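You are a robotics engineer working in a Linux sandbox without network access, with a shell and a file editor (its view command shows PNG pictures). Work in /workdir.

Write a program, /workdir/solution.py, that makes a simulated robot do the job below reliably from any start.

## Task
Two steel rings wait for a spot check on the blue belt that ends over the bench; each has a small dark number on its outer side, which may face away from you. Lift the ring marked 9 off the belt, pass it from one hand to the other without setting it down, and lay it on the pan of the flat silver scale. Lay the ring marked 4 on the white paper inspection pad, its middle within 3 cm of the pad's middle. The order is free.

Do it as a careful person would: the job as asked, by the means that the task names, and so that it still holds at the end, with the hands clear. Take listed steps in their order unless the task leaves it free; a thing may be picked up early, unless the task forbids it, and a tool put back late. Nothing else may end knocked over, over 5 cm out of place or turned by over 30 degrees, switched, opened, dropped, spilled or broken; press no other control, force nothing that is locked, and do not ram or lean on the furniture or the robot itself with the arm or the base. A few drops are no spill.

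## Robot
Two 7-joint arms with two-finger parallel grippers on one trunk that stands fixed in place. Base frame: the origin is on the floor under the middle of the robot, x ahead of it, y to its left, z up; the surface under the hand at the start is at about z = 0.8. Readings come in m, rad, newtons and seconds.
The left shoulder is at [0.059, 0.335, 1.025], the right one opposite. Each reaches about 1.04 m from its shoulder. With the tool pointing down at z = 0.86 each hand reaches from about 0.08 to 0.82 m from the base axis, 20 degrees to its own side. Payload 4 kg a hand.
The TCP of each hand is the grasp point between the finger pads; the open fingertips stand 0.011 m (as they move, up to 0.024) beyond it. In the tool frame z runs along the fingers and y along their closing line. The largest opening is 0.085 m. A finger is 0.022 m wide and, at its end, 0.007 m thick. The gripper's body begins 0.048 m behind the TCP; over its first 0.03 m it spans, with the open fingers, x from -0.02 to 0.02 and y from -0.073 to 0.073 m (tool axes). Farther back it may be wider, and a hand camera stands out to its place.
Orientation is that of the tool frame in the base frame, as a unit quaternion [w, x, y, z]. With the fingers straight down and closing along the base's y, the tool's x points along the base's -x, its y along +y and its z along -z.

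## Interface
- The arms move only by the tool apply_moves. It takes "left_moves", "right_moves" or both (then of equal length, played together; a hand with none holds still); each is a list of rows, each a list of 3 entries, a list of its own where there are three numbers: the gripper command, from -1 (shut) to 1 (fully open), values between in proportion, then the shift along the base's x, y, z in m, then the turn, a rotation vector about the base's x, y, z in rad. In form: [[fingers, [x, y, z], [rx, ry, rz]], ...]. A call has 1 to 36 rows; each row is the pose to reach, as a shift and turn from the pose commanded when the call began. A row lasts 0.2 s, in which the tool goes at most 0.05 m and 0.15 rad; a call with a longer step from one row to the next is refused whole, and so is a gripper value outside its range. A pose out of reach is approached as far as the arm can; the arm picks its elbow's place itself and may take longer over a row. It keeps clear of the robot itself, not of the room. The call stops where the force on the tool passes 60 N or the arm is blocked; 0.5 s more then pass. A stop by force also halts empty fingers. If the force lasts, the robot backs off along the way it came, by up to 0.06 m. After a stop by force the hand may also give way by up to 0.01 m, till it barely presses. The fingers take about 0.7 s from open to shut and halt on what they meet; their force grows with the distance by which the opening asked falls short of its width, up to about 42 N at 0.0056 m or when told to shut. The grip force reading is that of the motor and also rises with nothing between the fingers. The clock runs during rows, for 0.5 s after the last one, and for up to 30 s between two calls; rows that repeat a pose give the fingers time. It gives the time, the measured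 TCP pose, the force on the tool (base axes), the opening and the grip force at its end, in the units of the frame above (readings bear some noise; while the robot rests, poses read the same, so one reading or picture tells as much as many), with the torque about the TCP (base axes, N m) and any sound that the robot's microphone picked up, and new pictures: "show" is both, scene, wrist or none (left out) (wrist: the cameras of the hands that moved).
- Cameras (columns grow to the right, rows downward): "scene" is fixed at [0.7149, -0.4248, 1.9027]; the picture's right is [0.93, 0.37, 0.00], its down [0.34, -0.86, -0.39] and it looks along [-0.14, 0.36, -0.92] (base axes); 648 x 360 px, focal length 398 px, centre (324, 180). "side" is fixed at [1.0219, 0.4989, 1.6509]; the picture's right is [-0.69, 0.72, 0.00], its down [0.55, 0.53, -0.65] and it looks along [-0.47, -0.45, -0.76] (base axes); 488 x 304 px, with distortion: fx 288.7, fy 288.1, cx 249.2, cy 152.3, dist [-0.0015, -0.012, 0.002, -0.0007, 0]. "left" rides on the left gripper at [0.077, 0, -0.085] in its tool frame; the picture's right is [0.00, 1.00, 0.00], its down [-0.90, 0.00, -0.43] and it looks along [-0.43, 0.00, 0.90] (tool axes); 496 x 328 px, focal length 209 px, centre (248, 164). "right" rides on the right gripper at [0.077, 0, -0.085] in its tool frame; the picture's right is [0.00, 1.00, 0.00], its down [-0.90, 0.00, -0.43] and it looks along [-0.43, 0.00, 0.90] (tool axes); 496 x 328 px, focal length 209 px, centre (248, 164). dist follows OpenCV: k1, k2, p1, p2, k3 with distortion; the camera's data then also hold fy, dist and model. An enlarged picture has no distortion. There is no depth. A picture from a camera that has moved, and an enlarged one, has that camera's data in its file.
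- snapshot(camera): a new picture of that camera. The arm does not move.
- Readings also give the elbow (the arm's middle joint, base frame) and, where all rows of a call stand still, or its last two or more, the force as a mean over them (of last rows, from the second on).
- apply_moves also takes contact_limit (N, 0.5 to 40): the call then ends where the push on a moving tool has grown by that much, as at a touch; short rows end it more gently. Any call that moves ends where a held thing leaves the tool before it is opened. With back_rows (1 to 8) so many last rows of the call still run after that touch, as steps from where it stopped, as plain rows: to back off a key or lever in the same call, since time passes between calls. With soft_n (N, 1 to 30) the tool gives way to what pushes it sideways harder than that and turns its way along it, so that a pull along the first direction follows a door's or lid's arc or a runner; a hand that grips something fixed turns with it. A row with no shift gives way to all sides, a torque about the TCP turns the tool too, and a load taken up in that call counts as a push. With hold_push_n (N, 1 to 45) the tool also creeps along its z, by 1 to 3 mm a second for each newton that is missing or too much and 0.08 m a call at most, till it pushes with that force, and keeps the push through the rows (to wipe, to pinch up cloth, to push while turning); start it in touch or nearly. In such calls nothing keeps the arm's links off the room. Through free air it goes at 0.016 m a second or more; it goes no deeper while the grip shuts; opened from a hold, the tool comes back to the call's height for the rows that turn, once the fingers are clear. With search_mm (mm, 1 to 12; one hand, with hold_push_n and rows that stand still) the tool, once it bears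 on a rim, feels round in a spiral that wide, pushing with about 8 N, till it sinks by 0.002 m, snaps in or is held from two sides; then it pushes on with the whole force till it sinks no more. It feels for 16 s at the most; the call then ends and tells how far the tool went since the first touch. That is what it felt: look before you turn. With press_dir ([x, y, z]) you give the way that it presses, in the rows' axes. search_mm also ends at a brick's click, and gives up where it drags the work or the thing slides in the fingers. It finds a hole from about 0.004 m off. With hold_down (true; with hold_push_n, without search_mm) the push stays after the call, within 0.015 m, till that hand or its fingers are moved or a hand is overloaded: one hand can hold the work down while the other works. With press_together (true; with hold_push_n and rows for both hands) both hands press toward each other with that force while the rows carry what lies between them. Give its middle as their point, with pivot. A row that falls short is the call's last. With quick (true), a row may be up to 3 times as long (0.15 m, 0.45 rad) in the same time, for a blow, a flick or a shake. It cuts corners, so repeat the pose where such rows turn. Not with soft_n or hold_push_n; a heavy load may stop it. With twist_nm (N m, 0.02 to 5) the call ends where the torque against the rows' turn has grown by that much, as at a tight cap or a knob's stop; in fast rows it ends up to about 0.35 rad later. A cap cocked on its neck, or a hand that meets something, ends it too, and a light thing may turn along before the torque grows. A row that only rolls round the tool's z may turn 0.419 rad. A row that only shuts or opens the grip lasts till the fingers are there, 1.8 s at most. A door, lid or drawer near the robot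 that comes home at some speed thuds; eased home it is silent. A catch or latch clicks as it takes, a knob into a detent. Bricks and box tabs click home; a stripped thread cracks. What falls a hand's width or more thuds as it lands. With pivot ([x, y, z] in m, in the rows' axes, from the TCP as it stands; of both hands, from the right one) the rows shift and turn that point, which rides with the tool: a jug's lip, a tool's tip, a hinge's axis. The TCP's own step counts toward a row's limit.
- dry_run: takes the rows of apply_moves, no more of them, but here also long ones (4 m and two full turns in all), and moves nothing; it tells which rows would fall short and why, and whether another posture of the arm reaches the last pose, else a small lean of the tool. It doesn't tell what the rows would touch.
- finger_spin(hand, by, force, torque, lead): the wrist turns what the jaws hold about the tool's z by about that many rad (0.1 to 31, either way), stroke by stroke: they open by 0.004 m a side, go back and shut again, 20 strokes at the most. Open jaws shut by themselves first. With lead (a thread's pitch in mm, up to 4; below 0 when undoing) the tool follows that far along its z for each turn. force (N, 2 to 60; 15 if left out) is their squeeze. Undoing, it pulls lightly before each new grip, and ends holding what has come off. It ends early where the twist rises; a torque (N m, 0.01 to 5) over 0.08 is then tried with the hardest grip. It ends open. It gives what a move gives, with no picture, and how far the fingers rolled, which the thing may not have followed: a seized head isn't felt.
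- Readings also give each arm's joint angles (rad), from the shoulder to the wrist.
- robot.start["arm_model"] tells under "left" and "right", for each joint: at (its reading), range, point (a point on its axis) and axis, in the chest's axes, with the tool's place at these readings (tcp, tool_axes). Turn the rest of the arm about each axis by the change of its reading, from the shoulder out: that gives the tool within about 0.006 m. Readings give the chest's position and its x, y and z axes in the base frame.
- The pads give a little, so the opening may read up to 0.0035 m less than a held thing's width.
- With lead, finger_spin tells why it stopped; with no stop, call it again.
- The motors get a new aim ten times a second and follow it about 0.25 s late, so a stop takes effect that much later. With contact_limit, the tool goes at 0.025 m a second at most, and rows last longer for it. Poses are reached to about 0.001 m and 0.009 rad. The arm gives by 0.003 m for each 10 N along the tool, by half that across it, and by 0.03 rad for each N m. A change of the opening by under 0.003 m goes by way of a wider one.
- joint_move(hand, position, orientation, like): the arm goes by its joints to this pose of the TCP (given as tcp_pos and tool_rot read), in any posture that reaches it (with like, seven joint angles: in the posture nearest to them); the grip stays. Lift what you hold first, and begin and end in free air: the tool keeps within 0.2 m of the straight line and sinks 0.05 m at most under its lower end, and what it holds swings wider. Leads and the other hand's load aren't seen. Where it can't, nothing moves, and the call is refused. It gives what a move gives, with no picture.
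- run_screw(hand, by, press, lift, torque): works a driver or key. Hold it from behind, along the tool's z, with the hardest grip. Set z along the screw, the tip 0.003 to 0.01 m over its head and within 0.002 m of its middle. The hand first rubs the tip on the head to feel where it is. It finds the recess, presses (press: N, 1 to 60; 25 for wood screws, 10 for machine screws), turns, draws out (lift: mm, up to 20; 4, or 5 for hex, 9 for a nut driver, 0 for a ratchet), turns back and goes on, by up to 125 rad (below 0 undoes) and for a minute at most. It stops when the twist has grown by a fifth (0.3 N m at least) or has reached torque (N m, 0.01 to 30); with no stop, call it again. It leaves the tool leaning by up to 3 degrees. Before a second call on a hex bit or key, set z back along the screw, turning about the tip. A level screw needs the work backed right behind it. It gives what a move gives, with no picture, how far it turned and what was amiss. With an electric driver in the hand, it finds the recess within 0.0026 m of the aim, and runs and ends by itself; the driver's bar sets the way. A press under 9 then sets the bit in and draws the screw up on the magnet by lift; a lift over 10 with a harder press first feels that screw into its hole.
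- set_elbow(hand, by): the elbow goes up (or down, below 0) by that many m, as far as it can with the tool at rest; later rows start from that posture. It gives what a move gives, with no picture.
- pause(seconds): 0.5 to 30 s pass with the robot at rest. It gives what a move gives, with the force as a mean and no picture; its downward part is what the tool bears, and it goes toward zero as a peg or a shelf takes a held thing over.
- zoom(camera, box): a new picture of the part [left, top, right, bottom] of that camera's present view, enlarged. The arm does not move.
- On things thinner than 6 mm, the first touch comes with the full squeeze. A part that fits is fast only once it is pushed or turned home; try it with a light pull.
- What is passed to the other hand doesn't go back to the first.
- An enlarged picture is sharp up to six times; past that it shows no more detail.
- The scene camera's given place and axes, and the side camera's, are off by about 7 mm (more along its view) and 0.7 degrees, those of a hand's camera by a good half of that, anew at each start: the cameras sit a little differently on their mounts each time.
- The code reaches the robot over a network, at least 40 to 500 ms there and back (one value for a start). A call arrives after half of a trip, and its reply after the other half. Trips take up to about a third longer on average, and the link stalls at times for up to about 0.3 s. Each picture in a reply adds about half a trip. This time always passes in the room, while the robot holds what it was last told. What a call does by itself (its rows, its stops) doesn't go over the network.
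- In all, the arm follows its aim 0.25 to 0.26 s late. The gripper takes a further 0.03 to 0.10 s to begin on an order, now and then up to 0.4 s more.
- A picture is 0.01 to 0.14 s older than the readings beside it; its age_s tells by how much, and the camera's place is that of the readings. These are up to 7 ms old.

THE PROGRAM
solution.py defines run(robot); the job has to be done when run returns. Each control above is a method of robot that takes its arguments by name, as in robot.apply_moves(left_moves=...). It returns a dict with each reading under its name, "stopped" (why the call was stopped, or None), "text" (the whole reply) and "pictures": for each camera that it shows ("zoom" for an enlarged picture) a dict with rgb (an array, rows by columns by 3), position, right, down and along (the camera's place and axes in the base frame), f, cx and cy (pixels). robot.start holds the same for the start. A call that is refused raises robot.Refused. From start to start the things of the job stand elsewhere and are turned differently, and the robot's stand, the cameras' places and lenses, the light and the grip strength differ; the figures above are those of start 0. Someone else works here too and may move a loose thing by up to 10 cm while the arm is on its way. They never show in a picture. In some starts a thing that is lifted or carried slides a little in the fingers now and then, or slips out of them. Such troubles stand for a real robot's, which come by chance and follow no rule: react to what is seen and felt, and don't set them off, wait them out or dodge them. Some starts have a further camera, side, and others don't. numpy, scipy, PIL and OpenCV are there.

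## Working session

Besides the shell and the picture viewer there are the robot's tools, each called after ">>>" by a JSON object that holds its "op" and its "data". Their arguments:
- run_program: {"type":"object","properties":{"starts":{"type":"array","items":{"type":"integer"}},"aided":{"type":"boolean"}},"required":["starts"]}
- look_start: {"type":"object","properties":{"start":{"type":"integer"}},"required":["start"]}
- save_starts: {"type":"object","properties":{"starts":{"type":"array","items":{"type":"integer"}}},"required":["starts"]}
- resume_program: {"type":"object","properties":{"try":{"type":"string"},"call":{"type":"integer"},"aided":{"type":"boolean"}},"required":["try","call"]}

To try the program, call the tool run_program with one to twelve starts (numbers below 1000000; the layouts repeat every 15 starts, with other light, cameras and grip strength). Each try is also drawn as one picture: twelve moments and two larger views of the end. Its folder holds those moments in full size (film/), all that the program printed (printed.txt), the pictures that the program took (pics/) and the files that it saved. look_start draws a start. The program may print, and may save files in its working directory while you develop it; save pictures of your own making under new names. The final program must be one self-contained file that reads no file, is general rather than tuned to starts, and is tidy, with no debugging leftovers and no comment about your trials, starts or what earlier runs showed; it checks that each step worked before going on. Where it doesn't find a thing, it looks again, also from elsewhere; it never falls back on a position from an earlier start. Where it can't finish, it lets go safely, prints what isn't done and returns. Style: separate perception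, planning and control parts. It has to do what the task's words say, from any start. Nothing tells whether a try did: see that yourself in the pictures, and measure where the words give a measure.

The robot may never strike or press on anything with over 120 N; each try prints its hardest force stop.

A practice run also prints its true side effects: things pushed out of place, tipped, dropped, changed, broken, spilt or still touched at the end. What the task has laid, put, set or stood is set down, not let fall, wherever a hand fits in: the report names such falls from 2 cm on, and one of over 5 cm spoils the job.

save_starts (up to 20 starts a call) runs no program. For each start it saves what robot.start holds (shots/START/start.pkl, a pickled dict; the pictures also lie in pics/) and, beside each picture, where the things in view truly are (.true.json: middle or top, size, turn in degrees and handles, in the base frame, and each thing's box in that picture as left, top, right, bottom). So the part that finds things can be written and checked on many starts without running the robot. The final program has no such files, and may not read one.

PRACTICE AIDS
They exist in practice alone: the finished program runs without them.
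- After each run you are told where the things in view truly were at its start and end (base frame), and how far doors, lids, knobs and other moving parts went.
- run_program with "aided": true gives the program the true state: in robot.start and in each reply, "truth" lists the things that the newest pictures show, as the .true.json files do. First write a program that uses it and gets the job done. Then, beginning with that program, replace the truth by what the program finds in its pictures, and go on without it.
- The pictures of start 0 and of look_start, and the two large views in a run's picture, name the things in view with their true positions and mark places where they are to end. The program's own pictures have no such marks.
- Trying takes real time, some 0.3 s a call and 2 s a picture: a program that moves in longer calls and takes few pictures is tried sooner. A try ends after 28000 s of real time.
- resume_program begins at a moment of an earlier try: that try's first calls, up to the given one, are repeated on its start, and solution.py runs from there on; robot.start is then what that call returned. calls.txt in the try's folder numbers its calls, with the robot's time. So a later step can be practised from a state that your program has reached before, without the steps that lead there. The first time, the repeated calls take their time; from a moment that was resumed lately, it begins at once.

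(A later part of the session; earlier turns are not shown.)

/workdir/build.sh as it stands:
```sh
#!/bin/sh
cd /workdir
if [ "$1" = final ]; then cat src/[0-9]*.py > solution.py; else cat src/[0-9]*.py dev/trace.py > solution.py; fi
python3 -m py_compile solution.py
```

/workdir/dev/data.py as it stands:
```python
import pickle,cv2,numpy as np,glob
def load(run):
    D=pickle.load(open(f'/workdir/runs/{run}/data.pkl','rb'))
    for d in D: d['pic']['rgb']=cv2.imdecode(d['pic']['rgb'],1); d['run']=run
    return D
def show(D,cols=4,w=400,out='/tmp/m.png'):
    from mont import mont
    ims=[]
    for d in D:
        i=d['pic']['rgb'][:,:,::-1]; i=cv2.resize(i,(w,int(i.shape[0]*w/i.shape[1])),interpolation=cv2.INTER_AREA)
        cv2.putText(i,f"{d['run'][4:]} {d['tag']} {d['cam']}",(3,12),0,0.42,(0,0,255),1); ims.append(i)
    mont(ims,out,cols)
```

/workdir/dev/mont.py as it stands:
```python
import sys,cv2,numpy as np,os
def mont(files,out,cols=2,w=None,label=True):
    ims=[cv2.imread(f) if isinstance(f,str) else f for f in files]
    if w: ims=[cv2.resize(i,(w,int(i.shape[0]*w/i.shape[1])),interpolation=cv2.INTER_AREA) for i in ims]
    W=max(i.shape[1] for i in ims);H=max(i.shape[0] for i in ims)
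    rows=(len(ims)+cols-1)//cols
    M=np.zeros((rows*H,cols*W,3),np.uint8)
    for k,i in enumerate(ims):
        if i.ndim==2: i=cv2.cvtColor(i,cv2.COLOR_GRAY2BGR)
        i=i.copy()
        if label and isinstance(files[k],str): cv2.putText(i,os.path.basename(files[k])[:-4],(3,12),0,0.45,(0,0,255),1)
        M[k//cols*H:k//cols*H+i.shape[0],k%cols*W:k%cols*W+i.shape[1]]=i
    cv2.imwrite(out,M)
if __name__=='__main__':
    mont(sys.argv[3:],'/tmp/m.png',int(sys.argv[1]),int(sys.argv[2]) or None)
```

```bash
cd /workdir; sed -n 420,640p src/6_control.py; cat dev/mock.py; cat dev/p2.py; cat dev/trace.py; cat dev/judge.py
```

```text
    def pick(self, hand, ring):
        self.other(hand).park()
        hand.open_to(FULL_OPENING)
        if ring.lost:
            self.search_ring(hand, ring)
        for _ in range(6):
            heading, grip = self.choose_grip(hand, ring)
            hand.travel(tool_for(ring.pose.backed(-HOVER), heading, centred(grip)))
            if self.see_again(hand, ring) < 0.005:
                break
        else:
            raise Failure("it did not stay in view")
        if opening_for(grip) != FULL_OPENING:
            hand.open_to(opening_for(grip))
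        hand.settle(tool_for(ring.pose.backed(-HOVER), heading, grip))
        if hand.feel(-HOVER * ring.pose.R[:, 2]):
            raise Failure("the fingers met something on their way round it")
        hand.take(ring)
        drawn = hand.aim.raised(0.004).shifted(-hand.model.overreach(hand.aim.p) * bearing(heading))
        hand.glide([drawn, drawn.raised(0.026).backed(0.008)], stride=0.01)

    def leave_belt(self, hand, heading):
        """Bring a ring that is held over the belt to the bench, turning toward the heading."""
        if self.cell.on_belt(hand.ring.pose.p + 0.05 * self.cell.belt.R[:, 0]):
            poses = hand.choose(belt_exits(self.cell, hand.ring.pose.p, hand.grip, heading))
            if poses:
                hand.travel(*poses)
                hand.look_at_load()

    def carry(self, hand, place, heading):
        self.leave_belt(hand, heading)
        stations = [*map(level_frame, self.cell.way_round(hand.ring.pose.p, place.p)), place]
        goals = [tool_for(station, heading, hand.grip) for station in stations]
        hand.travel(*(goals if hand.can_go(goals) else goals[-1:]))

    def hold_out(self, giver, taker):
        """Hold the ring level between the arms; gives heading and grip for the taking hand, or None."""
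        self.leave_belt(giver, giver.bench_heading)
        headings = headings_near(giver.bench_heading + self.veer / 5, 20)
        choice = giver.choose(passing_options(self.cell, giver.grip, headings, taker.model))
        if choice is None:
            return None
        self.carry(giver, *choice)
        giver.look_at_load()
        if lean_of(giver.ring.pose) > 4:
            self.carry(giver, *choice)
        taking = taking_grip(giver.grip)
        return taking and (choice[1] + taking[0], taking[1])

    def hand_over(self, ring):
        giver, taker = self.left, self.right
        taking = self.hold_out(giver, taker)
        if taking is None:
            self.put_aside(giver)
            raise Failure("the other hand had no room to take it over")
        taker.open_to(WALL_OPENING)
        taker.travel(tool_for(ring.pose, *taking).backed(0.1))
        for distance in (0.06, HOVER):
            giver.look_at_load()
            taker.glide([tool_for(ring.pose, *taking).backed(distance)], stride=0.02)
        giver.look_at_load()
        taker.settle(tool_for(ring.pose, *taking).backed(HOVER))
        if taker.feel(HOVER * taker.aim.R[:, 2]):
            raise Failure("the taking hand met something")
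        giver.check_hold()
        taker.take(ring)
        giver.release()
        taker.check_hold()
        ring.passed = True
        giver.glide([giver.aim.backed(0.055)], stride=0.012)
        giver.glide([giver.aim.backed(0.06).raised(0.04)])
        taker.look_at_load()

    def laying_heading(self, hand, seat):
        return hand.choose(laying_options(self.cell, seat, hand.grip, self.headings(hand, seat.p)))

    def set_down(self, hand, seat, heading):
        """From just over the seat, lower the held ring until it is borne, let go, and rise."""
        hand.look_at_load()
        hand.glide([tool_for(seat.raised(0.025), heading, hand.grip)], stride=0.015)
        touched, early = hand.feel(-0.035 * UP, force=4.0), hand.ring.pose.p[2] > seat.p[2] + 0.012
        cramped = self.cell.clearance(hand.pose.outward(hand_points(opening_for(hand.grip))), 0.015) < 0.005
        if not touched or (early and cramped):
            hand.glide([hand.aim.raised(0.03)], stride=0.015)
            raise Failure("the ring did not come down on its place")
        hand.release().held = False
        hand.glide([hand.aim.raised(0.05)], stride=0.015)

    def put_aside(self, hand):
        """Set the held ring down on the bare bench."""
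        for seat in self.cell.free_seats():
            heading = self.laying_heading(hand, seat)
            if heading is not None:
                self.carry(hand, seat.raised(HOVER), heading)
                self.set_down(hand, seat, heading)
                return
        raise Failure(f"there is no free place for ring {hand.ring.number}")

    def plan_laying(self, hand, slab):
        """The heading for laying the held ring on the slab. With none, the ring is put aside for a new grip."""
        heading = self.laying_heading(hand, self.cell.seat(slab))
        if heading is None:
            self.put_aside(hand)
            raise Failure(f"the hand had no room at the {slab.name} with this grip")
        return heading

    def lay(self, hand, slab):
        self.other(hand).park()
        for _ in range(3):
            heading = self.plan_laying(hand, slab)
            self.leave_belt(hand, heading)
            outlook = hand.choose(outlooks(self.cell, hand.eye.in_tool_frame(), hand.grip, slab, heading))
            self.carry(hand, outlook or self.cell.seat(slab).raised(0.12), heading)
            if not self.spot_slab(slab, hand.eye.look_past_hand(), self.cell.tops[slab]):
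                self.search_slab(slab)
            hand.look_at_load()
            heading = self.plan_laying(hand, slab)
            self.carry(hand, self.cell.seat(slab).raised(HOVER), heading)
            if not slab_has_left(hand.eye.look_past_hand(), slab, self.cell.tops[slab]):
                break
        self.set_down(hand, self.cell.seat(slab), heading)

    def inspect(self, ring):
        """See that the ring lies flat in its place."""
        hand, slab = self.hand_for(ring), ring.slab
        self.other(hand).park()
        hand.open_to(FULL_OPENING)
        self.look_down_on(hand, ring.pose.p, 0.27)
        if not self.spot_slab(slab, hand.eye.look_past_hand(), self.cell.tops[slab]):
            self.search_slab(slab)
        self.see_again(hand, ring)
        offset = level_distance(ring.pose.p, self.cell.seat(slab).p)
        if offset > self.TOLERANCE or lean_of(ring.pose) > 5:
            raise Failure(f"it lies {100 * offset:.1f} cm off its place and leans by {lean_of(ring.pose):.0f} degrees")

    def back_off(self):
        """After a failed step, draw empty hands back from whatever they are at."""
        for hand in (self.right, self.left):
            with suppress(Failure):
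                hand.check_hold()
        for hand in (self.right, self.left):
            if hand.ring is None and hand.aim.p[2] < Cell.HIGHEST:
                with suppress(Failure):
                    hand.open_to(hand.asked_opening or FULL_OPENING)
                    narrow = hand.asked_opening < FULL_OPENING
                    hand.glide([hand.aim.backed(0.07) if narrow else hand.aim.raised(0.04).backed(0.01)], stride=0.015)

    def deliver(self, ring):
        """Bring a ring to its place, taking up the work again from wherever a step has failed."""
        self.done.discard(ring.number)
        for self.veer in self.VEERS:
            try:
                if not ring.held:
                    self.pick(self.hand_for(ring), ring)
                if ring.to_pass:
                    self.hand_over(ring)
                self.lay(self.hand_for(ring), ring.slab)
                self.inspect(ring)
                self.done.add(ring.number)
                break
            except Failure as trouble:
                print(f"Ring {ring.number}: {trouble}.")
                self.back_off()
        self.let_go()

    def let_go(self):
        """Set down whatever is still held."""
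        for hand, self.veer in itertools.product((self.right, self.left), (0, 50, -50, 0)):
            if hand.ring is not None:
                with suppress(Failure):
                    self.put_aside(hand)

    def work(self):
        self.prepare()
        self.survey_belt()
        for slab in (PAD, SCALE):
            self.search_slab(slab)
        self.read_numbers()
        for ring in self.cell.rings:
            self.deliver(ring)
        first = self.cell.rings[0]
        if first.number in self.done:
            try:
                self.inspect(first)
            except Failure as trouble:
                print(f"Ring {first.number}: {trouble}.")
                self.deliver(first)


def run(robot):
    job = Job(robot)
    try:
        job.work()
    except Failure as trouble:
        print(f"Stopped: {trouble}.")
        job.let_go()
    for hand in (job.left, job.right):
        with suppress(Failure):
            hand.park()
    for number, place in ((9, "passed from hand to hand and laid on the scale"), (4, "laid on the inspection pad")):
        print(f"Ring {number} was {place}." if number in job.done else f"Not done: ring {number} was not {place}.")
"""Kinematic stand-in for the robot, with perfect perception, to test planning."""
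from lib import *
import lib, io, contextlib
L={l[0]:l for l in pickle.load(open('/workdir/dev/layouts.pkl','rb'))}
lib.camera_offset=lambda v,t:(np.zeros(3),1.0)
lib.slab_has_left=lambda *a:False
class Mock:
    class Refused(Exception): pass
    def __init__(s,n,rng,move=0.0,drop=None):
        s.start=pickle.load(open(f'/workdir/shots/{n}/start.pkl','rb')); l=L[n%15]; s.rng=rng
        s.m={k:ArmModel(s.start,k) for k in('left','right')}
        s.q={k:np.array(s.start[k+'_joint angles']) for k in s.m}; s.w={k:0.085 for k in s.m}
        s.cell=Cell(); s.cell.belt=level_frame([*l[1][:2],BELT_Z])
        s.cell.tops={PAD:level_frame([*l[3][:2],0.809],l[4]),SCALE:level_frame([l[1][0]-0.132,l[1][1]-0.61,0.818],0)}
        s.rings=[level_frame([*r[:2],0.893]) for r in l[2]]
        if move:
            for slab in (PAD,SCALE):
                for _ in range(50):
                    t=s.cell.tops[slab].shifted(move*rng.uniform(0.3,1)*bearing(rng.uniform(0,360))); t=Pose(t.p,t.R@yawed(rng.uniform(-20,20)))
                    o=slab.outline(0.01)[0]; o=t.outward(np.c_[o.real,o.imag,0*o.real])
                    c=Cell(); c.belt=s.cell.belt; c.tops={k:v for k,v in s.cell.tops.items() if k is not slab}
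                    if c.support(o).max()<0.801 and c.belt.inward(o)[:,0].min()>-0.29: s.cell.tops[slab]=t; break
            for k in (0,1):
                for _ in range(50):
                    r=s.rings[k].shifted(np.array([rng.uniform(-move,move),rng.uniform(-.03,.03),0])); b=s.cell.belt.inward(r.p)
                    if b[0]>0.04 and abs(b[1])<0.025 and r.p[0]<1.02 and abs(r.p[0]-s.rings[1-k].p[0])>0.085 and (r.p[0]<s.rings[1].p[0] if k==0 else r.p[0]>s.rings[0].p[0]): s.rings[k]=r; break
        s.hold={}; s.notes=[]; s.path=[]; s.carried=0; s.drop=drop; s.rows=0; s.gentle=True
    def pose(s,k): return s.m[k]._forward(s.q[k])[0]
    def reply(s,stopped=None):
        r={'stopped':stopped}
        for k in s.m:
            p,pts,_=s.m[k]._forward(s.q[k])
            r.update({k+'_tcp_pos':p.p,k+'_tool_rot':np.roll(Rotation.from_matrix(p.R).as_quat(),1),k+'_joint angles':s.q[k],k+'_width':s.w[k],k+'_elbow':pts[3]})
        return r
    def land(s,i):
        p=s.rings[i].p
        if s.cell.belt.inward(p)[0]>-0.01 and abs(s.cell.belt.inward(p)[1])<0.06 and not s.gentle: p=s.cell.belt.outward([max(0.033,s.cell.belt.inward(p)[0]),s.rng.uniform(-0.022,0.022),0])
        elif not s.gentle: p=p+s.rng.uniform(0,0.05)*bearing(s.rng.uniform(0,360))
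        for _ in range(200):
            h=s.cell.support(p+RING_POINTS[:60]*0+0.04*bearing(np.arange(0,360,6.)))
            if h.max()-h.min()<0.012 and level_distance(p,s.rings[1-i].p)>0.08: break
            p=p+0.01*bearing(s.rng.uniform(0,360))
        s.rings[i]=level_frame([*p[:2],h.max()+0.013])
    def apply_moves(s,left_moves=None,right_moves=None,contact_limit=None):
        k='left' if left_moves else 'right'; rows=left_moves or right_moves; p0=s.pose(k); s.rows+=len(rows)
        want=(rows[0][0]+1)/2*0.085
        if want>0.005:
            if k in s.hold:
                i=s.hold.pop(k)[0]
                if not s.hold: s.land(i)
            s.w[k]=want
        elif s.w[k]>0.005 and k not in s.hold:
            i=int(np.argmin([np.linalg.norm(r.p-p0.p) for r in s.rings]))
            if np.linalg.norm(s.rings[i].p-p0.p)<0.05: s.hold[k]=(i,p0.inverse().times(s.rings[i])); s.w[k]=0.08 if s.w[k]>0.06 else 0.0135; s.notes+=['wall pick']*(s.w[k]<0.05 and len(s.hold)==1)
            else: s.w[k]=0
        prev=p0
        for _,sh,rv in rows:
            goal=Pose(p0.p+sh,turn(rv)@p0.R)
            for g in steps_between(prev,[goal],0.003 if contact_limit else 0.025,0.1):
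                for _ in range(3): s.q[k]=s.m[k]._step(s.q[k],g,0.0)
                if not s.m[k]._sound(s.q[k],g): s.notes.append(f'unsound {k} {g.p.round(2)}'); return s.reply('unsound')
                if k in s.hold:
                    i,rel=s.hold[k]; new=s.pose(k).times(rel); s.carried+=np.linalg.norm(new.p-s.rings[i].p); s.rings[i]=new
                    s.path.append((*new.p,level_distance(new.p,s.rings[1-i].p)))
                    if contact_limit and len(s.hold)==1 and sh[2]<0 and new.p[2]-0.013<=s.cell.support(new.p[None])[0]+0.0005: return s.reply('touch')
                    if s.drop is not None and s.carried>s.drop and len(s.hold)==1:
                        s.drop=None; s.hold.pop(k); s.w[k]=0; s.gentle=False; s.land(i); s.gentle=True; s.notes.append(f'drop {k} {s.cell.belt.inward(s.rings[i].p).round(2)}'); return s.reply('left the tool')
            prev=goal
        return s.reply()
    def joint_move(s,hand,position,orientation,like):
        if hand in s.hold: s.notes.append('SWING WITH RING')
        elif s.rows: s.notes.append('swing '+hand)
        s.q[hand]=np.array(like); return s.reply()
    def set_elbow(s,hand,by):
        g=s.pose(hand)
        for e in [0.4]*30+[0]*6: s.q[hand]=s.m[hand]._step(s.q[hand],g,e)
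        return s.reply()
class MJob(Job):
    def __init__(s,r): Job.__init__(s,r); s.r=r
    def prepare(s):
        for h in (s.right,s.left):
            s.r.q[h.side]=h.rest_joints; h.readings.update(s.r.reply()); h.aim=h.rest
    def survey_belt(s): s.cell.belt=s.r.cell.belt; s.cell.rings=[Ring(p) for p in s.r.rings]
    def search_slab(s,slab): s.cell.tops[slab]=s.r.cell.tops[slab].shifted(0.015*bearing(s.r.rng.uniform(0,360)))
    def spot_slab(s,slab,view,near=None):
        t=s.r.cell.tops[slab]; o=slab.outline(0.01)[0]; share=view.shows(t.outward(np.c_[o.real,o.imag,0*o.real])).mean()
        if share<0.6: s.r.notes.append(f'{slab.name} seen {share:.2f}')
        s.cell.tops[slab]=t; return True
    def read_numbers(s): s.cell.rings[0].number,s.cell.rings[1].number=s.order
    def rings_in_view(s,eye,near,reach,known,wanted): return [p for p in s.r.rings if all(level_distance(p.p,k.p)>0.03 for k in known)][:1]
    def see_again(s,hand,ring): ring.pose=s.r.rings[s.cell.rings.index(ring)]; return 0
Hand.look_at_load=lambda s:s.check_hold()
Eye.look=lambda s:s.present()
def trial(n,seed,move=0.0,drop=None,order=(4,9)):
    r=Mock(n,np.random.default_rng(seed),move,drop); j=MJob(r); j.order=order; out=io.StringIO(); t=time.time()
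    with contextlib.redirect_stdout(out):
        try: j.work(); j.left.park(); j.right.park()
        except Failure as e: print('STOP',e)
    P=np.array(r.path)
    print(n,seed,'OK ' if j.done=={4,9} else 'FAIL',f'carried {r.carried:.2f} rows {r.rows} edge {P[:,0].min()-r.cell.belt.p[0]+0.29:.2f} zmax {P[:,2].max():.2f} apart {P[:,3].min():.2f} {time.time()-t:.0f}s',r.notes[:6],out.getvalue().replace('\n',' ')[:300],flush=True)
    return r,j
if __name__=='__main__':
    mode=sys.argv[1]; a,b=map(int,sys.argv[2:4])
    for k in range(a,b):
        rng=np.random.default_rng(k+1000)
        trial(k%15,k,0.1*('m' in mode),rng.uniform(0,2.2) if 'd' in mode else None,(9,4) if 'o' in mode else (4,9))
from mock import *
_t=Hand.travel
def tr(s,*g):
    print('  travel',s.side,'ring' if s.ring else '',[(x.p.round(2).tolist(),round(heading_of(x.R[:,1])+90),round(180-lean_of(x))) for x in g],'direct' if s.can_go(g) else 'NOT DIRECT',s.read('joint angles').round(1),file=sys.stderr)
    _t(s,*g)
Hand.travel=tr
mode=sys.argv[1]
for k in map(int,sys.argv[2:]):
    rng=np.random.default_rng(k+1000)
    r,j=trial(k%15,k,0.1*('m' in mode),rng.uniform(0,2.2) if 'd' in mode else None,(9,4) if 'o' in mode else (4,9))
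    print(r.cell.belt.p,r.cell.tops[PAD].p,r.cell.tops[SCALE].p,flush=True)


# ---- development trace (not part of the final program)
import time as _time, sys as _sys
np.set_printoptions(suppress=True, linewidth=200, precision=3)
_log = open('trace.txt', 'w') if __name__ != 'lib' else _sys.stdout
def _say(*a):
    print(*a, file=_log); _log.flush()
def _fmt(x):
    if isinstance(x, Pose): return f"P{x.p.round(4)}lean{lean_of(x):.1f}h{heading_of(x.R[:,0]):.0f}"
    if isinstance(x, Ring): return f"ring{x.number}@{_fmt(x.pose)}"
    if isinstance(x, Hand): return x.side
    if isinstance(x, Eye): return 'eye:' + x.name
    if isinstance(x, Slab): return x.name
    if isinstance(x, (View, Job)): return ''
    if isinstance(x, (list, tuple)): return '[' + ','.join(_fmt(y) for y in x) + ']'
    if isinstance(x, dict): return str({k: round(v, 2) for k, v in x.items()})
    if isinstance(x, np.ndarray): return str(x.round(3))
    if isinstance(x, float): return f"{x:.3f}"
    return str(x)
def _wrap(f, name, enter):
    def g(*a, **k):
        if enter: _say('>>', name, *map(_fmt, a))
        t = _time.process_time(); r = f(*a, **k)
        if not enter or r is not None: _say('   ', name, *(map(_fmt, a) if not enter else ()), '->', _fmt(r), f'({_time.process_time()-t:.1f}s)')
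        return r
    return g
for _n in 'survey_belt read_numbers search_slab search_ring pick hand_over lay inspect back_off set_down put_aside carry'.split():
    setattr(Job, _n, _wrap(getattr(Job, _n), _n, True))
for _n in 'choose_grip laying_heading'.split():
    setattr(Job, _n, _wrap(getattr(Job, _n), _n, False))
for _n in 'fit_ring fit_held_ring read_digit find_slab slab_has_left find_belt camera_offset taking_grip'.split():
    globals()[_n] = _wrap(globals()[_n], _n, False)
_call0 = Hand._call
def _call(self, control, goal, **k):
    try:
        r = _call0(self, control, goal, **k)
    except Failure as e:
        _say('  REFUSED', e); raise
    rd = self.readings; rows = k.get(self.side + '_moves')
    _say(f"  {self.side[0].upper()} t{rd['time']:.1f}", f"rows{len(rows)}" if rows else getattr(control, '__name__', '?') + str(k.get('by', '')), 'feel' * ('contact_limit' in k), goal.p.round(3),
         f"h{heading_of(self.aim.R[:,1])+90:.0f} t{180-lean_of(goal):.0f}", 'err', (self.pose.way_to(goal)[0] * 1000).round(1), 'q', self.read('joint angles').round(1),
         f"el{self.read('elbow')[2]:.2f} w{self.read('width')}", 'F', self.read('force'), (r or '')[:110], [l for l in rd['text'].split('\n') if 'heard' in l] or '')
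    return r
Hand._call = _call
_load0 = Hand.look_at_load
def _load(self):
    _load0(self); _say('    GRIP', self.side, (self.grip.p * 1000).round(1), f'tilt{180-lean_of(self.grip):.1f} roll{np.degrees(self.grip.R[2,1]):.1f}')
Hand.look_at_load = _load
import sys,glob,os,re
for d in sorted(glob.glob('/workdir/runs/%s_*'%sys.argv[1])):
    t=open(d+'/trace.txt').read() if os.path.exists(d+'/trace.txt') else ''
    print('==',os.path.basename(d),'|',open(d+'/printed.txt').read().replace('Ring 9 was passed from hand to hand and laid on the scale.\n','9ok ').replace('Ring 4 was laid on the inspection pad.','4ok').replace('\n',' ')[:700])
    g=re.findall(r'GRIP (\w)\w+ (\[.*\]) tilt([\d.]+) roll([-\d.]+)',t); last=None; out=[]
    for s,p,a,b in g:
        v=(s,*[round(float(x)/2)*2 for x in p.strip('[]').split()],round(float(a)/2)*2)
        if v!=last: out.append(f"{s}{[round(float(x)) for x in p.strip('[]').split()]}t{float(a):.0f}".replace(' ',''))
        last=v
    if t: print('    ',' '.join(out),'| searches',t.count('>> search_ring'),t.count('>> search_slab')-2,'digits',t.count('read_digit'),'nofit',len(re.findall(r'fit_ring.*-> None',t)))
```

```bash
cd /workdir; cat src/1_view.py src/2_ring.py src/3_digits.py src/4_things.py; ls runs
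```

```text
# ---------------------------------------------------------------- perception

@dataclass(frozen=True)
class View:
    """A picture with the pinhole camera that took it."""
    rgb: np.ndarray
    pose: Pose
    focal: float
    centre: np.ndarray
    hidden: np.ndarray = None

    @classmethod
    def of(cls, picture):
        axes = Rotation.from_matrix(np.column_stack([picture[k] for k in ("right", "down", "along")])).as_matrix()
        return cls(np.asarray(picture["rgb"], np.float32), Pose(np.array(picture["position"]), axes),
                   float(picture["f"]), np.array([picture["cx"], picture["cy"]], float))

    @property
    def size(self):
        return np.array(self.rgb.shape[1::-1])

    def pixels(self, points):
        local = self.pose.inward(points)
        return self.centre + self.focal * local[..., :2] / np.maximum(local[..., 2:], 1e-4)

    def shows(self, points):
        pixels = self.pixels(points)
        inside = np.all((pixels > 1) & (pixels < self.size - 1), -1)
        if self.hidden is None:
            return inside
        columns, rows = np.moveaxis(np.clip(pixels, 0, self.size - 1).astype(int), -1, 0)
        return inside & (self.hidden[rows, columns] == 0)

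    def without(self, points):
        """This view with the parts left out that a body of these points hides."""
        hidden = np.zeros(self.rgb.shape[:2], np.uint8)
        points = points[self.pose.inward(points)[:, 2] > 0.03]
        for pixel, depth in zip(self.pixels(points), self.pose.inward(points)[:, 2]):
            cv2.circle(hidden, (int(pixel[0]), int(pixel[1])), int(0.0036 * self.focal / depth) + 1, 1, -1)
        return replace(self, hidden=hidden)

    def colours(self, points, spacing=0.0):
        """Colours at a two-dimensional array of points that lie that far apart."""
        blur = 0.4 * spacing * self.focal / np.linalg.norm(points.mean((0, 1)) - self.pose.p)
        image = cv2.GaussianBlur(self.rgb, (0, 0), blur) if blur > 0.5 else self.rgb
        where = np.clip(self.pixels(points) - 0.5, -1, self.size).astype(np.float32)
        return cv2.remap(image, where, None, cv2.INTER_LINEAR, borderMode=cv2.BORDER_REPLICATE)

    def on_plane(self, points, plane):
        """Where the lines of sight through the points meet the x-y plane of a pose."""
        eye, rays = plane.inward(self.pose.p), (points - self.pose.p) @ plane.R
        return (eye - rays * eye[2] / rays[..., 2:])[..., :2]


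def plane_grid(frame, reach, spacing):
    """Points on a frame's x-y plane, rows along y and columns along x, within reach of its origin."""
    x, y = (spacing * np.arange(-round(half / spacing), round(half / spacing) + 1)
            for half in np.broadcast_to(reach, 2))
    return frame.outward(np.stack([*np.meshgrid(x, y), np.zeros((len(y), len(x)))], -1))


def log_grey(rgb):
    return np.log(rgb.mean(-1) + 12.0).astype(np.float32)


def edge_field(image, blur, weak):
    """Gradients as complex numbers: of length near 1 at any clear edge, shorter below the weak slope."""
    smooth = cv2.GaussianBlur(image, (0, 0), blur)
    slope = (cv2.Sobel(smooth, cv2.CV_32F, 1, 0) + 1j * cv2.Sobel(smooth, cv2.CV_32F, 0, 1)) / 8
    return slope / np.hypot(np.abs(slope), weak)


def correlate(field, kernel):
    """For each pixel, the sum of the dot products of a complex kernel with the field around it."""
    return sum(cv2.filter2D(part(field).astype(np.float32), -1, part(kernel).astype(np.float32),
                            borderType=cv2.BORDER_CONSTANT) for part in (np.real, np.imag))


def circle_response(field, radius, width, order):
    """How well the field points away from each pixel at that radius (order 2: for squared fields)."""
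    span = np.arange(-int(radius + 2 * width) - 1, int(radius + 2 * width) + 2)
    offsets = span[None, :] + 1j * span[:, None]
    weight = np.exp(-0.5 * ((np.abs(offsets) - radius) / width) ** 2)
    return correlate(field, weight / weight.sum() * np.exp(1j * order * np.angle(offsets)))


def peaks(scores, apart, count):
    """Rows and columns of the highest local maxima."""
    rows, columns = np.nonzero(scores == ndimage.maximum_filter(scores, apart))
    return [(rows[k], columns[k]) for k in np.argsort(-scores[rows, columns])[:count]]


def fingertip_edges():
    """Pairs of points just inside and just outside the dark pads of the open fingers (tool frame)."""
    gap, side, tip, step = FULL_OPENING / 2, FINGER_HALF_WIDTH, 0.011, 0.0004
    edges = [((-0.005, gap, tip), (0.007, gap, tip), (0, 0, 3 * step)),
             ((-side, gap, -0.018), (-side, gap, 0.004), (-3 * step, 0, 0)),
             ((side, gap + 0.0014, -0.025), (side, gap + 0.0014, 0.009), (0, step, 0)),
             ((side, gap + 0.0075, -0.025), (side, gap + 0.0075, -0.006), (0, -step, 0))]
    pairs = np.vstack([np.linspace(a, b, 16)[:, None] + np.outer([-1, 1], out) for a, b, out in edges])
    return np.vstack([pairs, pairs * [1, -1, 1]])


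def camera_offset(view, tool):
    """The shift of a hand camera, in its axes, that lays the open fingers on their picture, and its score."""
    pairs = tool.outward(fingertip_edges()).reshape(-1, 3)
    best = np.zeros(3)
    for reach, spacing, blur in ((0.014, 0.001, 1.5), (0.0015, 0.00025, 0.7)):
        shifts = best + np.array(list(itertools.product(np.arange(-reach, reach + 1e-6, spacing), repeat=3)))
        where = (view.pixels(pairs - (shifts @ view.pose.R.T)[:, None]) - 0.5).astype(np.float32)
        grey = cv2.remap(cv2.GaussianBlur(log_grey(view.rgb), (0, 0), blur), where, None, cv2.INTER_LINEAR,
                         borderMode=cv2.BORDER_REPLICATE)
        scores = np.tanh((grey[:, 1::2] - grey[:, ::2]) / 0.6).mean(1)
        best = shifts[scores.argmax()]
    return best, float(scores.max())


HOLES = 0.034 * bearing(np.arange(60.0, 360.0, 60.0))
HOLE_RADIUS = 0.00225


def circle_places(view, plane, reach, count=4):
    """Places on a plane, within reach of its origin, that a ring's outline may surround, with their scores."""
    spacing, margin = 0.001, 45
    points = plane_grid(plane, np.add(reach, margin * spacing), spacing)
    field = edge_field(log_grey(view.colours(points, spacing)), 0.7, 0.03) * view.shows(points)
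    inner = np.s_[margin:-margin, margin:-margin]
    scores = circle_response(field ** 2, (RING_RADIUS - 0.001) / spacing, 1.5, 2)[inner]
    return [(points[inner][peak], scores[peak]) for peak in peaks(scores, 15, count) if scores[peak] > 0.12]


def find_holes(view, face, slack):
    """The holes seen near those of a ring's upper face at any turn: as on that face, and where they are seen."""
    spacing = 0.0004
    points = plane_grid(face, RING_RADIUS + 0.006, spacing)
    field = edge_field(log_grey(view.colours(points, spacing)), 0.9, 0.06) * view.shows(points)
    radius, half = HOLE_RADIUS / spacing, int(slack / spacing)
    scores = 0.6 * circle_response(field, radius, 0.8, 1) + 0.4 * circle_response(field ** 2, radius, 0.8, 2)

    def cells(holes):
        return tuple(np.round(holes[:, k] / spacing).astype(int) + len(scores) // 2 for k in (1, 0))

    spread = cv2.GaussianBlur(ndimage.maximum_filter(scores, int(1.6 * half)), (0, 0), 3) ** 2
    holes = max((HOLES @ yawed(angle).T for angle in range(0, 360, 2)), key=lambda h: spread[cells(h)].sum())
    found, seen = [], []
    for hole, row, column in zip(holes, *cells(holes)):
        window = np.s_[row - half:row + half + 1, column - half:column + half + 1]
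        if scores[window].max() > 0.45:
            weight = np.maximum(scores[window] - 0.8 * scores[window].max(), 0)
            found.append(hole[:2])
            seen.append(np.tensordot(weight, points[window], 2) / weight.sum())
    return np.array(found), np.array(seen)


def fit_face(view, guess, doubts, least_holes):
    """The pose of a ring's upper face from its holes, or None.

    The doubts say how far the guess may be off along its x, y and z, and in its lean toward x and y.
    """
    face = guess
    for slack in (0.004, 0.0025, 0.002):
        holes, seen = find_holes(view, face, slack)
        if len(holes) < 3:
            return None

        def moved(change, start=face):
            return Pose(start.p + change[:3], turn(change[3:]) @ start.R)

        def misfit(change):
            pose = moved(change)
            return np.r_[(view.on_plane(seen, pose) - holes).ravel() / 0.0002,
                         np.r_[guess.inward(pose.p), (pose.R[:, 2] @ guess.R)[:2]] / doubts]

        face = moved(least_squares(misfit, np.zeros(6), loss="soft_l1", x_scale=[0.001] * 3 + [0.03] * 3).x)
    errors = np.linalg.norm(view.on_plane(seen, face) - holes, axis=1)
    return face if np.sum(errors < 0.0006) >= least_holes else None


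def ring_under(face):
    return leaning_frame(face.backed(RING_HEIGHT / 2).p, face.R[:, 2])


def fit_ring(view, guess, reach):
    """The pose of the middle of a ring that lies within reach of the guess, or None."""
    top = guess.backed(-RING_HEIGHT / 2)
    for place, _ in circle_places(view, top, reach, 3):
        face = fit_face(view, Pose(place, top.R), (1, 1, 0.01, 0.05, 0.05), 4)
        if face is not None:
            return ring_under(face)
    return None


def fit_held_ring(view, guess):
    """The pose of a ring that may have slid or turned between fingers that close along the guess's y; or None."""
    faces = []
    for roll, drop in itertools.product((0.0, -0.3, 0.3), np.arange(-0.006, 0.022, 0.003)):
        top = Pose(guess.p - drop * UP, turn(roll * guess.R[:, 1]) @ guess.R).backed(-RING_HEIGHT / 2)
        faces += [(score, roll, Pose(place, top.R)) for place, score in circle_places(view, top, (0.012, 0.002), 1)]
    faces.sort(key=lambda face: 0.15 * abs(face[1]) - face[0])
    for least_holes, (_, _, face) in itertools.product((4, 3), faces[:4]):
        face = fit_face(view, face, (0.004, 0.002, 0.005, 0.15, 0.03), least_holes)
        if face is not None:
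            return ring_under(face)
    return next((ring_under(face) for score, roll, face in faces if roll == 0 and score > 0.25), None)


# Pen strokes of upright digits of height 1, as (right, down), in two handwritings each.
DIGITS = [
    (4, [[(0.04, 0), (-0.24, 0.67), (0.23, 0.65)], [(0.09, 0.28), (0.08, 1)]]),
    (4, [[(0.1, 1), (0.1, 0), (-0.28, 0.66), (0.25, 0.66)]]),
    (9, [[(0.1, 0.42), (-0.09, 0.44), (-0.18, 0.33), (-0.21, 0.18), (-0.11, 0.06), (-0.02, 0.01), (0.14, 0.08),
          (0.19, 0.16), (0.12, 0.46), (0.08, 0.58), (-0.06, 0.78), (-0.23, 1)]]),
    (9, [[(0.2, 0.36), (0, 0.48), (-0.16, 0.42), (-0.22, 0.24), (-0.14, 0.06), (0, 0), (0.14, 0.05),
          (0.21, 0.2), (0.18, 0.7), (0.08, 1)]]),
]
WALL_SPACING = 0.0004


@functools.cache
def digit_templates():
    templates, fine = [], 4
    for (digit, strokes), height, slant, width in itertools.product(
            DIGITS, (0.013, 0.015, 0.017, 0.019), (-0.15, 0.0, 0.15, 0.3, 0.45, 0.6), (1.0, 1.25)):
        canvas = np.zeros((56 * fine, 46 * fine), np.uint8)
        for stroke in strokes:
            right, down = (np.array(stroke) - (0, 0.5)).T
            points = np.column_stack([width * right - slant * down, down]) * height / WALL_SPACING + (23, 28)
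            cv2.polylines(canvas, [np.round(points * fine).astype(np.int32)], False, 255, 3 * fine)
        template = cv2.resize(canvas, (46, 56), interpolation=cv2.INTER_AREA).astype(np.float32)
        templates.append((digit, cv2.GaussianBlur(template, (0, 0), 1.0)))
    return templates


def wall_ink(view, ring):
    """How much darker than its surroundings the ring's outer wall is, unrolled as far as it faces the camera."""
    eye = ring.inward(view.pose.p)
    half = np.degrees(np.arccos(min(1.0, RING_RADIUS / np.hypot(*eye[:2])))) - 15
    if half < 25:
        return None
    angles = heading_of(eye) + np.arange(-half, half, np.degrees(WALL_SPACING / RING_RADIUS))
    heights = RING_HEIGHT / 2 - np.arange(0.002, RING_HEIGHT - 0.002, WALL_SPACING)
    points = ring.outward(RING_RADIUS * bearing(angles) + heights[:, None, None] * UP)
    grey = cv2.GaussianBlur(log_grey(view.colours(points)), (0, 0), 0.9)
    ground = cv2.morphologyEx(grey, cv2.MORPH_CLOSE, cv2.getStructuringElement(cv2.MORPH_ELLIPSE, (11, 11)))
    return np.clip(ground - grey - 0.02, 0, 0.35) * view.shows(points)


def read_digit(view, ring):
    """How well a 4 and a 9 match the likeliest mark on the ring's wall, as {digit: correlation}."""
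    ink = wall_ink(view, ring)
    if ink is None:
        return {4: 0.0, 9: 0.0}
    ink = np.pad(ink, ((7, 7), (10, 10))).astype(np.float32)
    grain = np.random.default_rng(0).normal(0, 0.006, ink.shape).astype(np.float32)
    along = {4: 0.0, 9: 0.0}
    for digit, template in digit_templates():
        along[digit] = np.maximum(along[digit], cv2.matchTemplate(ink + grain, template, cv2.TM_CCOEFF_NORMED).max(0))
    best = np.maximum(along[4], along[9]).argmax()
    return {digit: float(scores[max(0, best - 12):best + 13].max()) for digit, scores in along.items()}


def digit_evidence(scores):
    """Above zero for a 9 and below for a 4; a clear reading weighs 1 or more, a bare wall nothing."""
    quality = np.clip((max(scores.values()) - 0.6) / 0.2, 0, 1)
    return float(quality * np.clip((scores[9] - scores[4]) / 0.15, -1.5, 1.5))


def find_belt(view):
    """The frame in the middle of the nearest blue belt's end, x pointing up the belt; or None."""
    spacing = 0.003
    points = plane_grid(level_frame([0.7, 0.0, BELT_Z]), (0.45, 0.75), spacing)
    red, green, blue = np.moveaxis(view.colours(points, spacing), -1, 0)
    mask = ((blue - (red + green) / 2 > 0.35 * blue + 8) & view.shows(points)).astype(np.uint8)
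    mask = cv2.morphologyEx(mask, cv2.MORPH_CLOSE, np.ones((1, int(2.2 * RING_RADIUS / spacing) | 1)))
    count, labels = cv2.connectedComponents(cv2.morphologyEx(mask, cv2.MORPH_OPEN, np.ones((5, 5))))
    belts = []
    for patch in (points[labels == k] for k in range(1, count)):
        corners = cv2.boxPoints(cv2.minAreaRect(patch[:, :2].astype(np.float32)))
        side = max(np.diff(corners, axis=0), key=np.linalg.norm)
        frame = level_frame([0, 0, BELT_Z], heading_of(side * np.sign(side[0])))
        low, high = np.percentile(frame.inward(patch), [0.2, 99.8], axis=0)
        if high[0] - low[0] > 0.25 and abs(high[1] - low[1] - BELT_WIDTH) < 0.025:
            belts.append(Pose(frame.outward([low[0], (low[1] + high[1]) / 2, 0]), frame.R))
    return min(belts, key=lambda belt: belt.p[0], default=None)


@dataclass(frozen=True)
class Slab:
    """A flat, oblong thing on the bench on which a ring is to lie."""
    name: str
    length: float
    width: float
    height: float
    corner: float
    white: bool

    def outline(self, spacing):
        """Points along its straight edges and the inward normals there, as complex numbers."""
        points, normals = [], []
        for normal, out, along in ((1, self.length, self.width), (1j, self.width, self.length)):
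            edge = normal * (out / 2 + 1j * np.arange(self.corner - along / 2, along / 2 - self.corner, spacing))
            points += [edge, -edge]
            normals += [np.full(len(edge), -normal), np.full(len(edge), normal)]
        return np.concatenate(points), np.concatenate(normals)


PAD = Slab("inspection pad", 0.148, 0.105, 0.009, 0.004, white=True)
SCALE = Slab("scale", 0.22, 0.17, 0.018, 0.02, white=False)
PAN_OFFSET = 0.018
DISPLAY_OFFSET = 0.086


def match_outline(view, slab, near, reach, headings, spacing):
    """The pose of the slab's top that fits best, the share of its outline that is in view, and that fits."""
    margin = int(np.hypot(slab.length, slab.width) / 2 / spacing) + 2
    points = plane_grid(level_frame([*near[:2], BENCH_Z + slab.height]), np.add(reach, margin * spacing), spacing)
    shown = view.shows(points).astype(np.float32)
    order = 1 if slab.white else 2
    field = edge_field(log_grey(view.colours(points, spacing)), 1.0, 0.012) ** order * shown
    outline, normals = slab.outline(spacing)
    inner, best = np.s_[margin:-margin, margin:-margin], (-1.0,)
    for heading in headings:
        spin = np.exp(1j * np.radians(heading))
        cells = np.round(outline * spin / spacing)
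        kernel = np.zeros((2 * margin + 1,) * 2, complex)
        kernel[cells.imag.astype(int) + margin, cells.real.astype(int) + margin] = (normals * spin) ** order
        kernel /= np.abs(kernel).sum()
        fitting, in_view = correlate(field, kernel)[inner], correlate(shown, np.abs(kernel))[inner]
        scores = fitting - 0.4 * in_view
        peak = np.unravel_index(scores.argmax(), scores.shape)
        if scores[peak] > best[0]:
            best = scores[peak], level_frame(points[inner][peak], heading), float(in_view[peak]), float(fitting[peak])
    return best[1:]


def display_greenness(view, top):
    """How much greener than its surroundings the scale is where its display lies if it stands like this."""
    def greenness(offset):
        points = plane_grid(top.shifted(-offset * top.R[:, 0]), (0.008, 0.026), 0.002)
        red, green, blue = np.log(view.colours(points)[view.shows(points)] + 12).T
        return np.median(green - (red + blue) / 2) if len(red) > 20 else np.nan
    return np.nan_to_num(greenness(DISPLAY_OFFSET) - greenness(DISPLAY_OFFSET - 0.026))


def find_slab(view, slab, near, reach):
    """The pose of the slab's top within reach of a place, or None.

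    Where the scale's display is seen, x points away from it; else x stays closest to that of the place.
    """
    top, _, _ = match_outline(view, slab, near.p, reach, range(0, 180, 4), 0.003)
    headings = heading_of(top.R[:, 0]) + np.arange(-4, 5)
    top, in_view, fitting = match_outline(view, slab, top.p, 0.009, headings, 0.0015)
    if slab.white:
        return top if fitting > max(0.42, 0.82 * in_view) else None
    ways = [top, Pose(top.p, top.R @ yawed(180))]
    greenest = max(ways, key=lambda way: display_greenness(view, way))
    if fitting > max(0.45, 0.6 * in_view) and display_greenness(view, greenest) > 0.03:
        return greenest
    return max(ways, key=lambda way: way.R[:, 0] @ near.R[:, 0]) if fitting > max(0.48, 0.85 * in_view) else None


def slab_has_left(view, slab, top):
    """Whether the part of the slab's outline that should be in view is missing."""
    _, in_view, fitting = match_outline(view, slab, top.p, 0.006, heading_of(top.R[:, 0]) + np.arange(-3, 4), 0.0015)
    return in_view > 0.08 and fitting < 0.7 * in_view
002_start1
003_start4
004_start10
005_start10
006_start1
006_start9
007_start0
007_start2
007_start3
007_start5
007_start6
007_start7
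008_start2
009_start1
009_start11
009_start13
009_start14
009_start9
010_start9
011_start20
011_start21
011_start22
011_start23
011_start24
011_start25
011_start27
011_start28
011_start30
011_start33
011_start34
```

```bash
cd /workdir; ./build.sh; cat dev/lib.py; cd dev; OMP_NUM_THREADS=1 python3 p2.py d 20 2 2>&1 | cut -c1-260
```

```text
import sys,os,glob,pickle,time
sys.path.insert(0,'/workdir/dev')
_src=''.join(open(f).read() for f in sorted(glob.glob('/workdir/src/[0-9]*.py')))
open('/tmp/all.py','w').write(_src)
exec(compile(_src,'/tmp/all.py','exec'))
from data import load,show
from mont import mont
np.set_printoptions(suppress=True,linewidth=200,precision=4)
RUNS=[os.path.basename(os.path.dirname(f)) for f in sorted(glob.glob('/workdir/runs/00[67]*/data.pkl'))]
def true_rings(d):
    return [t for t in d['truth'] if t['name']=='steel ring']
def label(i,t):
    i=np.ascontiguousarray(np.clip(i,0,255).astype(np.uint8))
    i=cv2.cvtColor(i,cv2.COLOR_GRAY2BGR) if i.ndim==2 else np.ascontiguousarray(i[:,:,::-1])
    cv2.putText(i,t,(2,11),0,0.4,(0,0,255),1); return i
  travel left  [([0.81, 0.26, 0.93], 0, 25)] direct [ 0.1  0.2  0.   1.2  0.   1.1 -0.1]
  travel left ring [([0.66, 0.29, 0.94], -21, 25), ([0.45, 0.29, 0.94], -70, 25)] direct [ 0.1  0.9  0.   1.   0.   0.9 -0.1]
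  travel left ring [([0.36, 0.09, 0.89], -80, 25)] direct [-0.9  0.4 -0.8  2.  -0.2  0.8  1.4]
  travel left ring [([0.38, -0.03, 0.86], -80, 25)] direct [-0.3  0.4 -0.8  2.2 -0.2  0.4  1.1]
  travel left  [([0.37, 0.01, 0.98], -80, 30)] direct [ 0.3  0.5 -0.5  2.  -0.1  0.3  0.8]
  travel left  [([0.92, 0.31, 0.93], 0, 53)] direct [-0.1  0.3 -0.8  2.  -0.3  0.6  1. ]
  travel left ring [([0.66, 0.29, 0.94], -21, 53), ([0.45, 0.29, 0.94], -70, 53)] direct [ 0.1  0.9  0.2  1.2 -0.6  0.2  0.5]
  travel left  [([0.44, 0.37, 0.96], -80, 45)] direct [-1.4  1.1 -1.5  2.   0.3  0.7  1.2]
  travel left  [([0.44, 0.29, 0.85], 50, 53)] NOT DIRECT [-1.1  0.6 -0.7  1.8 -0.4  1.1  2.1]
  travel left  [([0.44, 0.29, 0.85], 50, 53)] direct [ 0.9  0.6  0.1  2.3  1.2  1.  -2.8]
  travel left  [([0.44, 0.29, 0.85], 50, 53)] direct [ 0.9  0.6  0.1  2.3  1.2  1.  -2.8]
  travel left  [([0.44, 0.29, 0.85], 50, 53)] direct [ 0.9  0.6  0.1  2.3  1.2  0.9 -2.8]
  travel left  [([0.44, 0.29, 0.85], 50, 53)] direct [ 0.9  0.6  0.1  2.3  1.2  0.9 -2.8]
  travel left  [([0.44, 0.29, 0.85], 50, 53)] direct [ 0.9  0.6  0.1  2.3  1.2  0.9 -2.8]
  travel left  [([0.44, 0.29, 0.85], 50, 53)] direct [ 0.9  0.6  0.1  2.3  1.2  0.9 -2.8]
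  travel left  [([0.44, 0.29, 0.85], 50, 53)] direct [ 0.9  0.6  0.1  2.3  1.2  0.9 -2.8]
  travel left  [([0.44, 0.29, 0.85], 50, 53)] direct [ 0.9  0.6  0.1  2.3  1.2  0.9 -2.8]
  travel left  [([0.38, -0.03, 0.99], -80, 15)] direct [ 0.9  0.6  0.1  2.3  1.2  0.9 -2.8]
  travel left  [([0.64, 0.3, 1.24], 0, 36)] direct [ 0.3  0.4 -0.7  1.7  0.2  0.9  0.4]
5 20 FAIL carried 1.30 rows 495 edge 0.13 zmax 0.93 apart 0.12 7s ['drop left [-0.08 -0.   -0.07]', 'swing left', 'unsound left [0.44 0.29 0.83]', 'unsound left [0.44 0.29 0.83]', 'unsound left [0.44 0.29 0.83]', 'unsound left [0.44 0.29 0.83]'] Ring 9: the ri
[0.522 0.29  0.88 ] [ 0.379 -0.035  0.809] [ 0.39  -0.32   0.818]
  travel left  [([0.67, 0.3, 0.93], 0, 25)] direct [ 0.1  0.2  0.   1.2  0.   1.1 -0.1]
  travel left ring [([0.45, 0.29, 0.94], -70, 25)] direct [ 0.1  0.5  0.   1.6  0.   0.6 -0.1]
  travel left ring [([0.42, 0.19, 0.89], -70, 25)] direct [-0.9  0.4 -0.8  2.  -0.2  0.8  1.5]
  travel left ring [([0.49, 0.1, 0.86], -80, 25)] direct [-0.6  0.4 -0.8  2.2 -0.2  0.4  1.2]
  travel left  [([0.49, 0.14, 0.98], -80, 30)] direct [-0.2  0.6 -0.6  1.9 -0.   0.5  1.1]
  travel left  [([0.88, 0.27, 0.93], 0, 53)] direct [-0.5  0.5 -0.8  1.8 -0.2  0.8  1.3]
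  travel left ring [([0.66, 0.29, 0.94], -21, 53), ([0.45, 0.29, 0.94], -70, 53)] direct [ 0.2  0.8  0.2  1.4 -0.6  0.   0.4]
  travel left  [([0.6, 0.29, 1.04], 0, 30)] direct [-0.9  0.6 -1.   2.1  0.1 -0.1  0.6]
  travel left  [([0.63, 0.3, 0.93], 0, 53)] direct [-0.1  0.2 -0.2  1.7  0.2  0.7 -0.2]
  travel left ring [([0.45, 0.29, 0.94], -70, 53)] NOT DIRECT [ 0.5  0.5  0.6  2.2  0.3 -0.5 -0.5]
  travel left ring [([0.38, 0.18, 0.87], -80, 53)] direct [-0.6  0.5 -0.   2.1 -1.   1.1  2.5]
  travel right  [([0.37, 0.12, 0.96], 50, 28)] direct [-1.1  0.1 -0.6  1.5 -0.4  1.5  1.7]
  travel left  [([0.64, 0.3, 1.24], 0, 36)] direct [-0.6  0.4 -0.   2.2 -0.8  1.3  2.6]
  travel right ring [([0.39, -0.43, 0.91], 70, 28)] direct [ 0.7  0.6 -0.4  1.8  0.8  0.4 -0.8]
  travel right ring [([0.44, -0.34, 0.88], 70, 28)] direct [-1.3  0.5 -0.8  2.  -0.1  0.9  1.8]
  travel right  [([0.39, -0.36, 0.99], 70, 30)] direct [-1.   0.5 -0.8  2.  -0.2  0.7  1.6]
  travel right  [([0.42, -0.37, 1.14], 70, 28)] direct [-1.4  0.3 -1.   2.  -0.3  1.   1.8]
  travel left  [([0.49, 0.14, 0.98], -80, 30)] direct [-0.   0.2 -0.2  1.2  0.1  1.1 -0.1]
  travel left  [([0.64, 0.3, 1.24], 0, 36)] direct [-0.3  0.4 -0.5  1.8 -0.4  0.8  1.5]
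2 2 OK  carried 2.44 rows 404 edge 0.13 zmax 1.23 apart 0.11 5s ['drop left [0.12 0.01 0.01]', 'SWING WITH RING'] Ring 9: the ring slipped out of the left hand. 
[0.522 0.29  0.88 ] [0.494 0.093 0.809] [ 0.39  -0.32   0.818]
```

```bash
cd /workdir/dev; python3 -c "
from lib import *
s=pickle.load(open('/workdir/shots/0/start.pkl','rb'))
print(np.array(s['arm_model']['left']['range']).T); print(np.array(s['arm_model']['right']['range']).T)
"; grep -h "^  [LR] t" ../runs/011_*/trace.txt | sed -E 's/^  ([LR]).* q \[([^]]*)\].*/\1 \2/' | awk '{for(i=2;i<=8;i++){k=$1 i; if(!(k in mn)||$i<mn[k])mn[k]=$i; if(!(k in mx)||$i>mx[k])mx[k]=$i}} END{for(s=0;s<2;s++){c=s?"R":"L"; printf "%s",c; for(i=2;i<=8;i++) printf " [%s %s]",mn[c i],mx[c i]; print ""}}'
```

```text
[[-3.0543 -2.1991 -3.0543  0.0349 -3.0543 -2.042  -3.0543]
 [ 3.0543  2.1991  3.0543  2.5307  3.0543  2.042   3.0543]]
[[-3.0543 -2.1991 -3.0543  0.0349 -3.0543 -2.042  -3.0543]
 [ 3.0543  2.1991  3.0543  2.5307  3.0543  2.042   3.0543]]
L [-1.5 0.5] [-0. 1.4] [-1.7 0.4] [0.3 2.4] [-2.2 1.2] [-0.5 1.6] [-2. 3.]
R [-1.5 0.8] [0.1 1.] [-1.5 -0.2] [1.1 2.2] [-0.5 0.7] [0.1 1.6] [-0.7 2.5]
```

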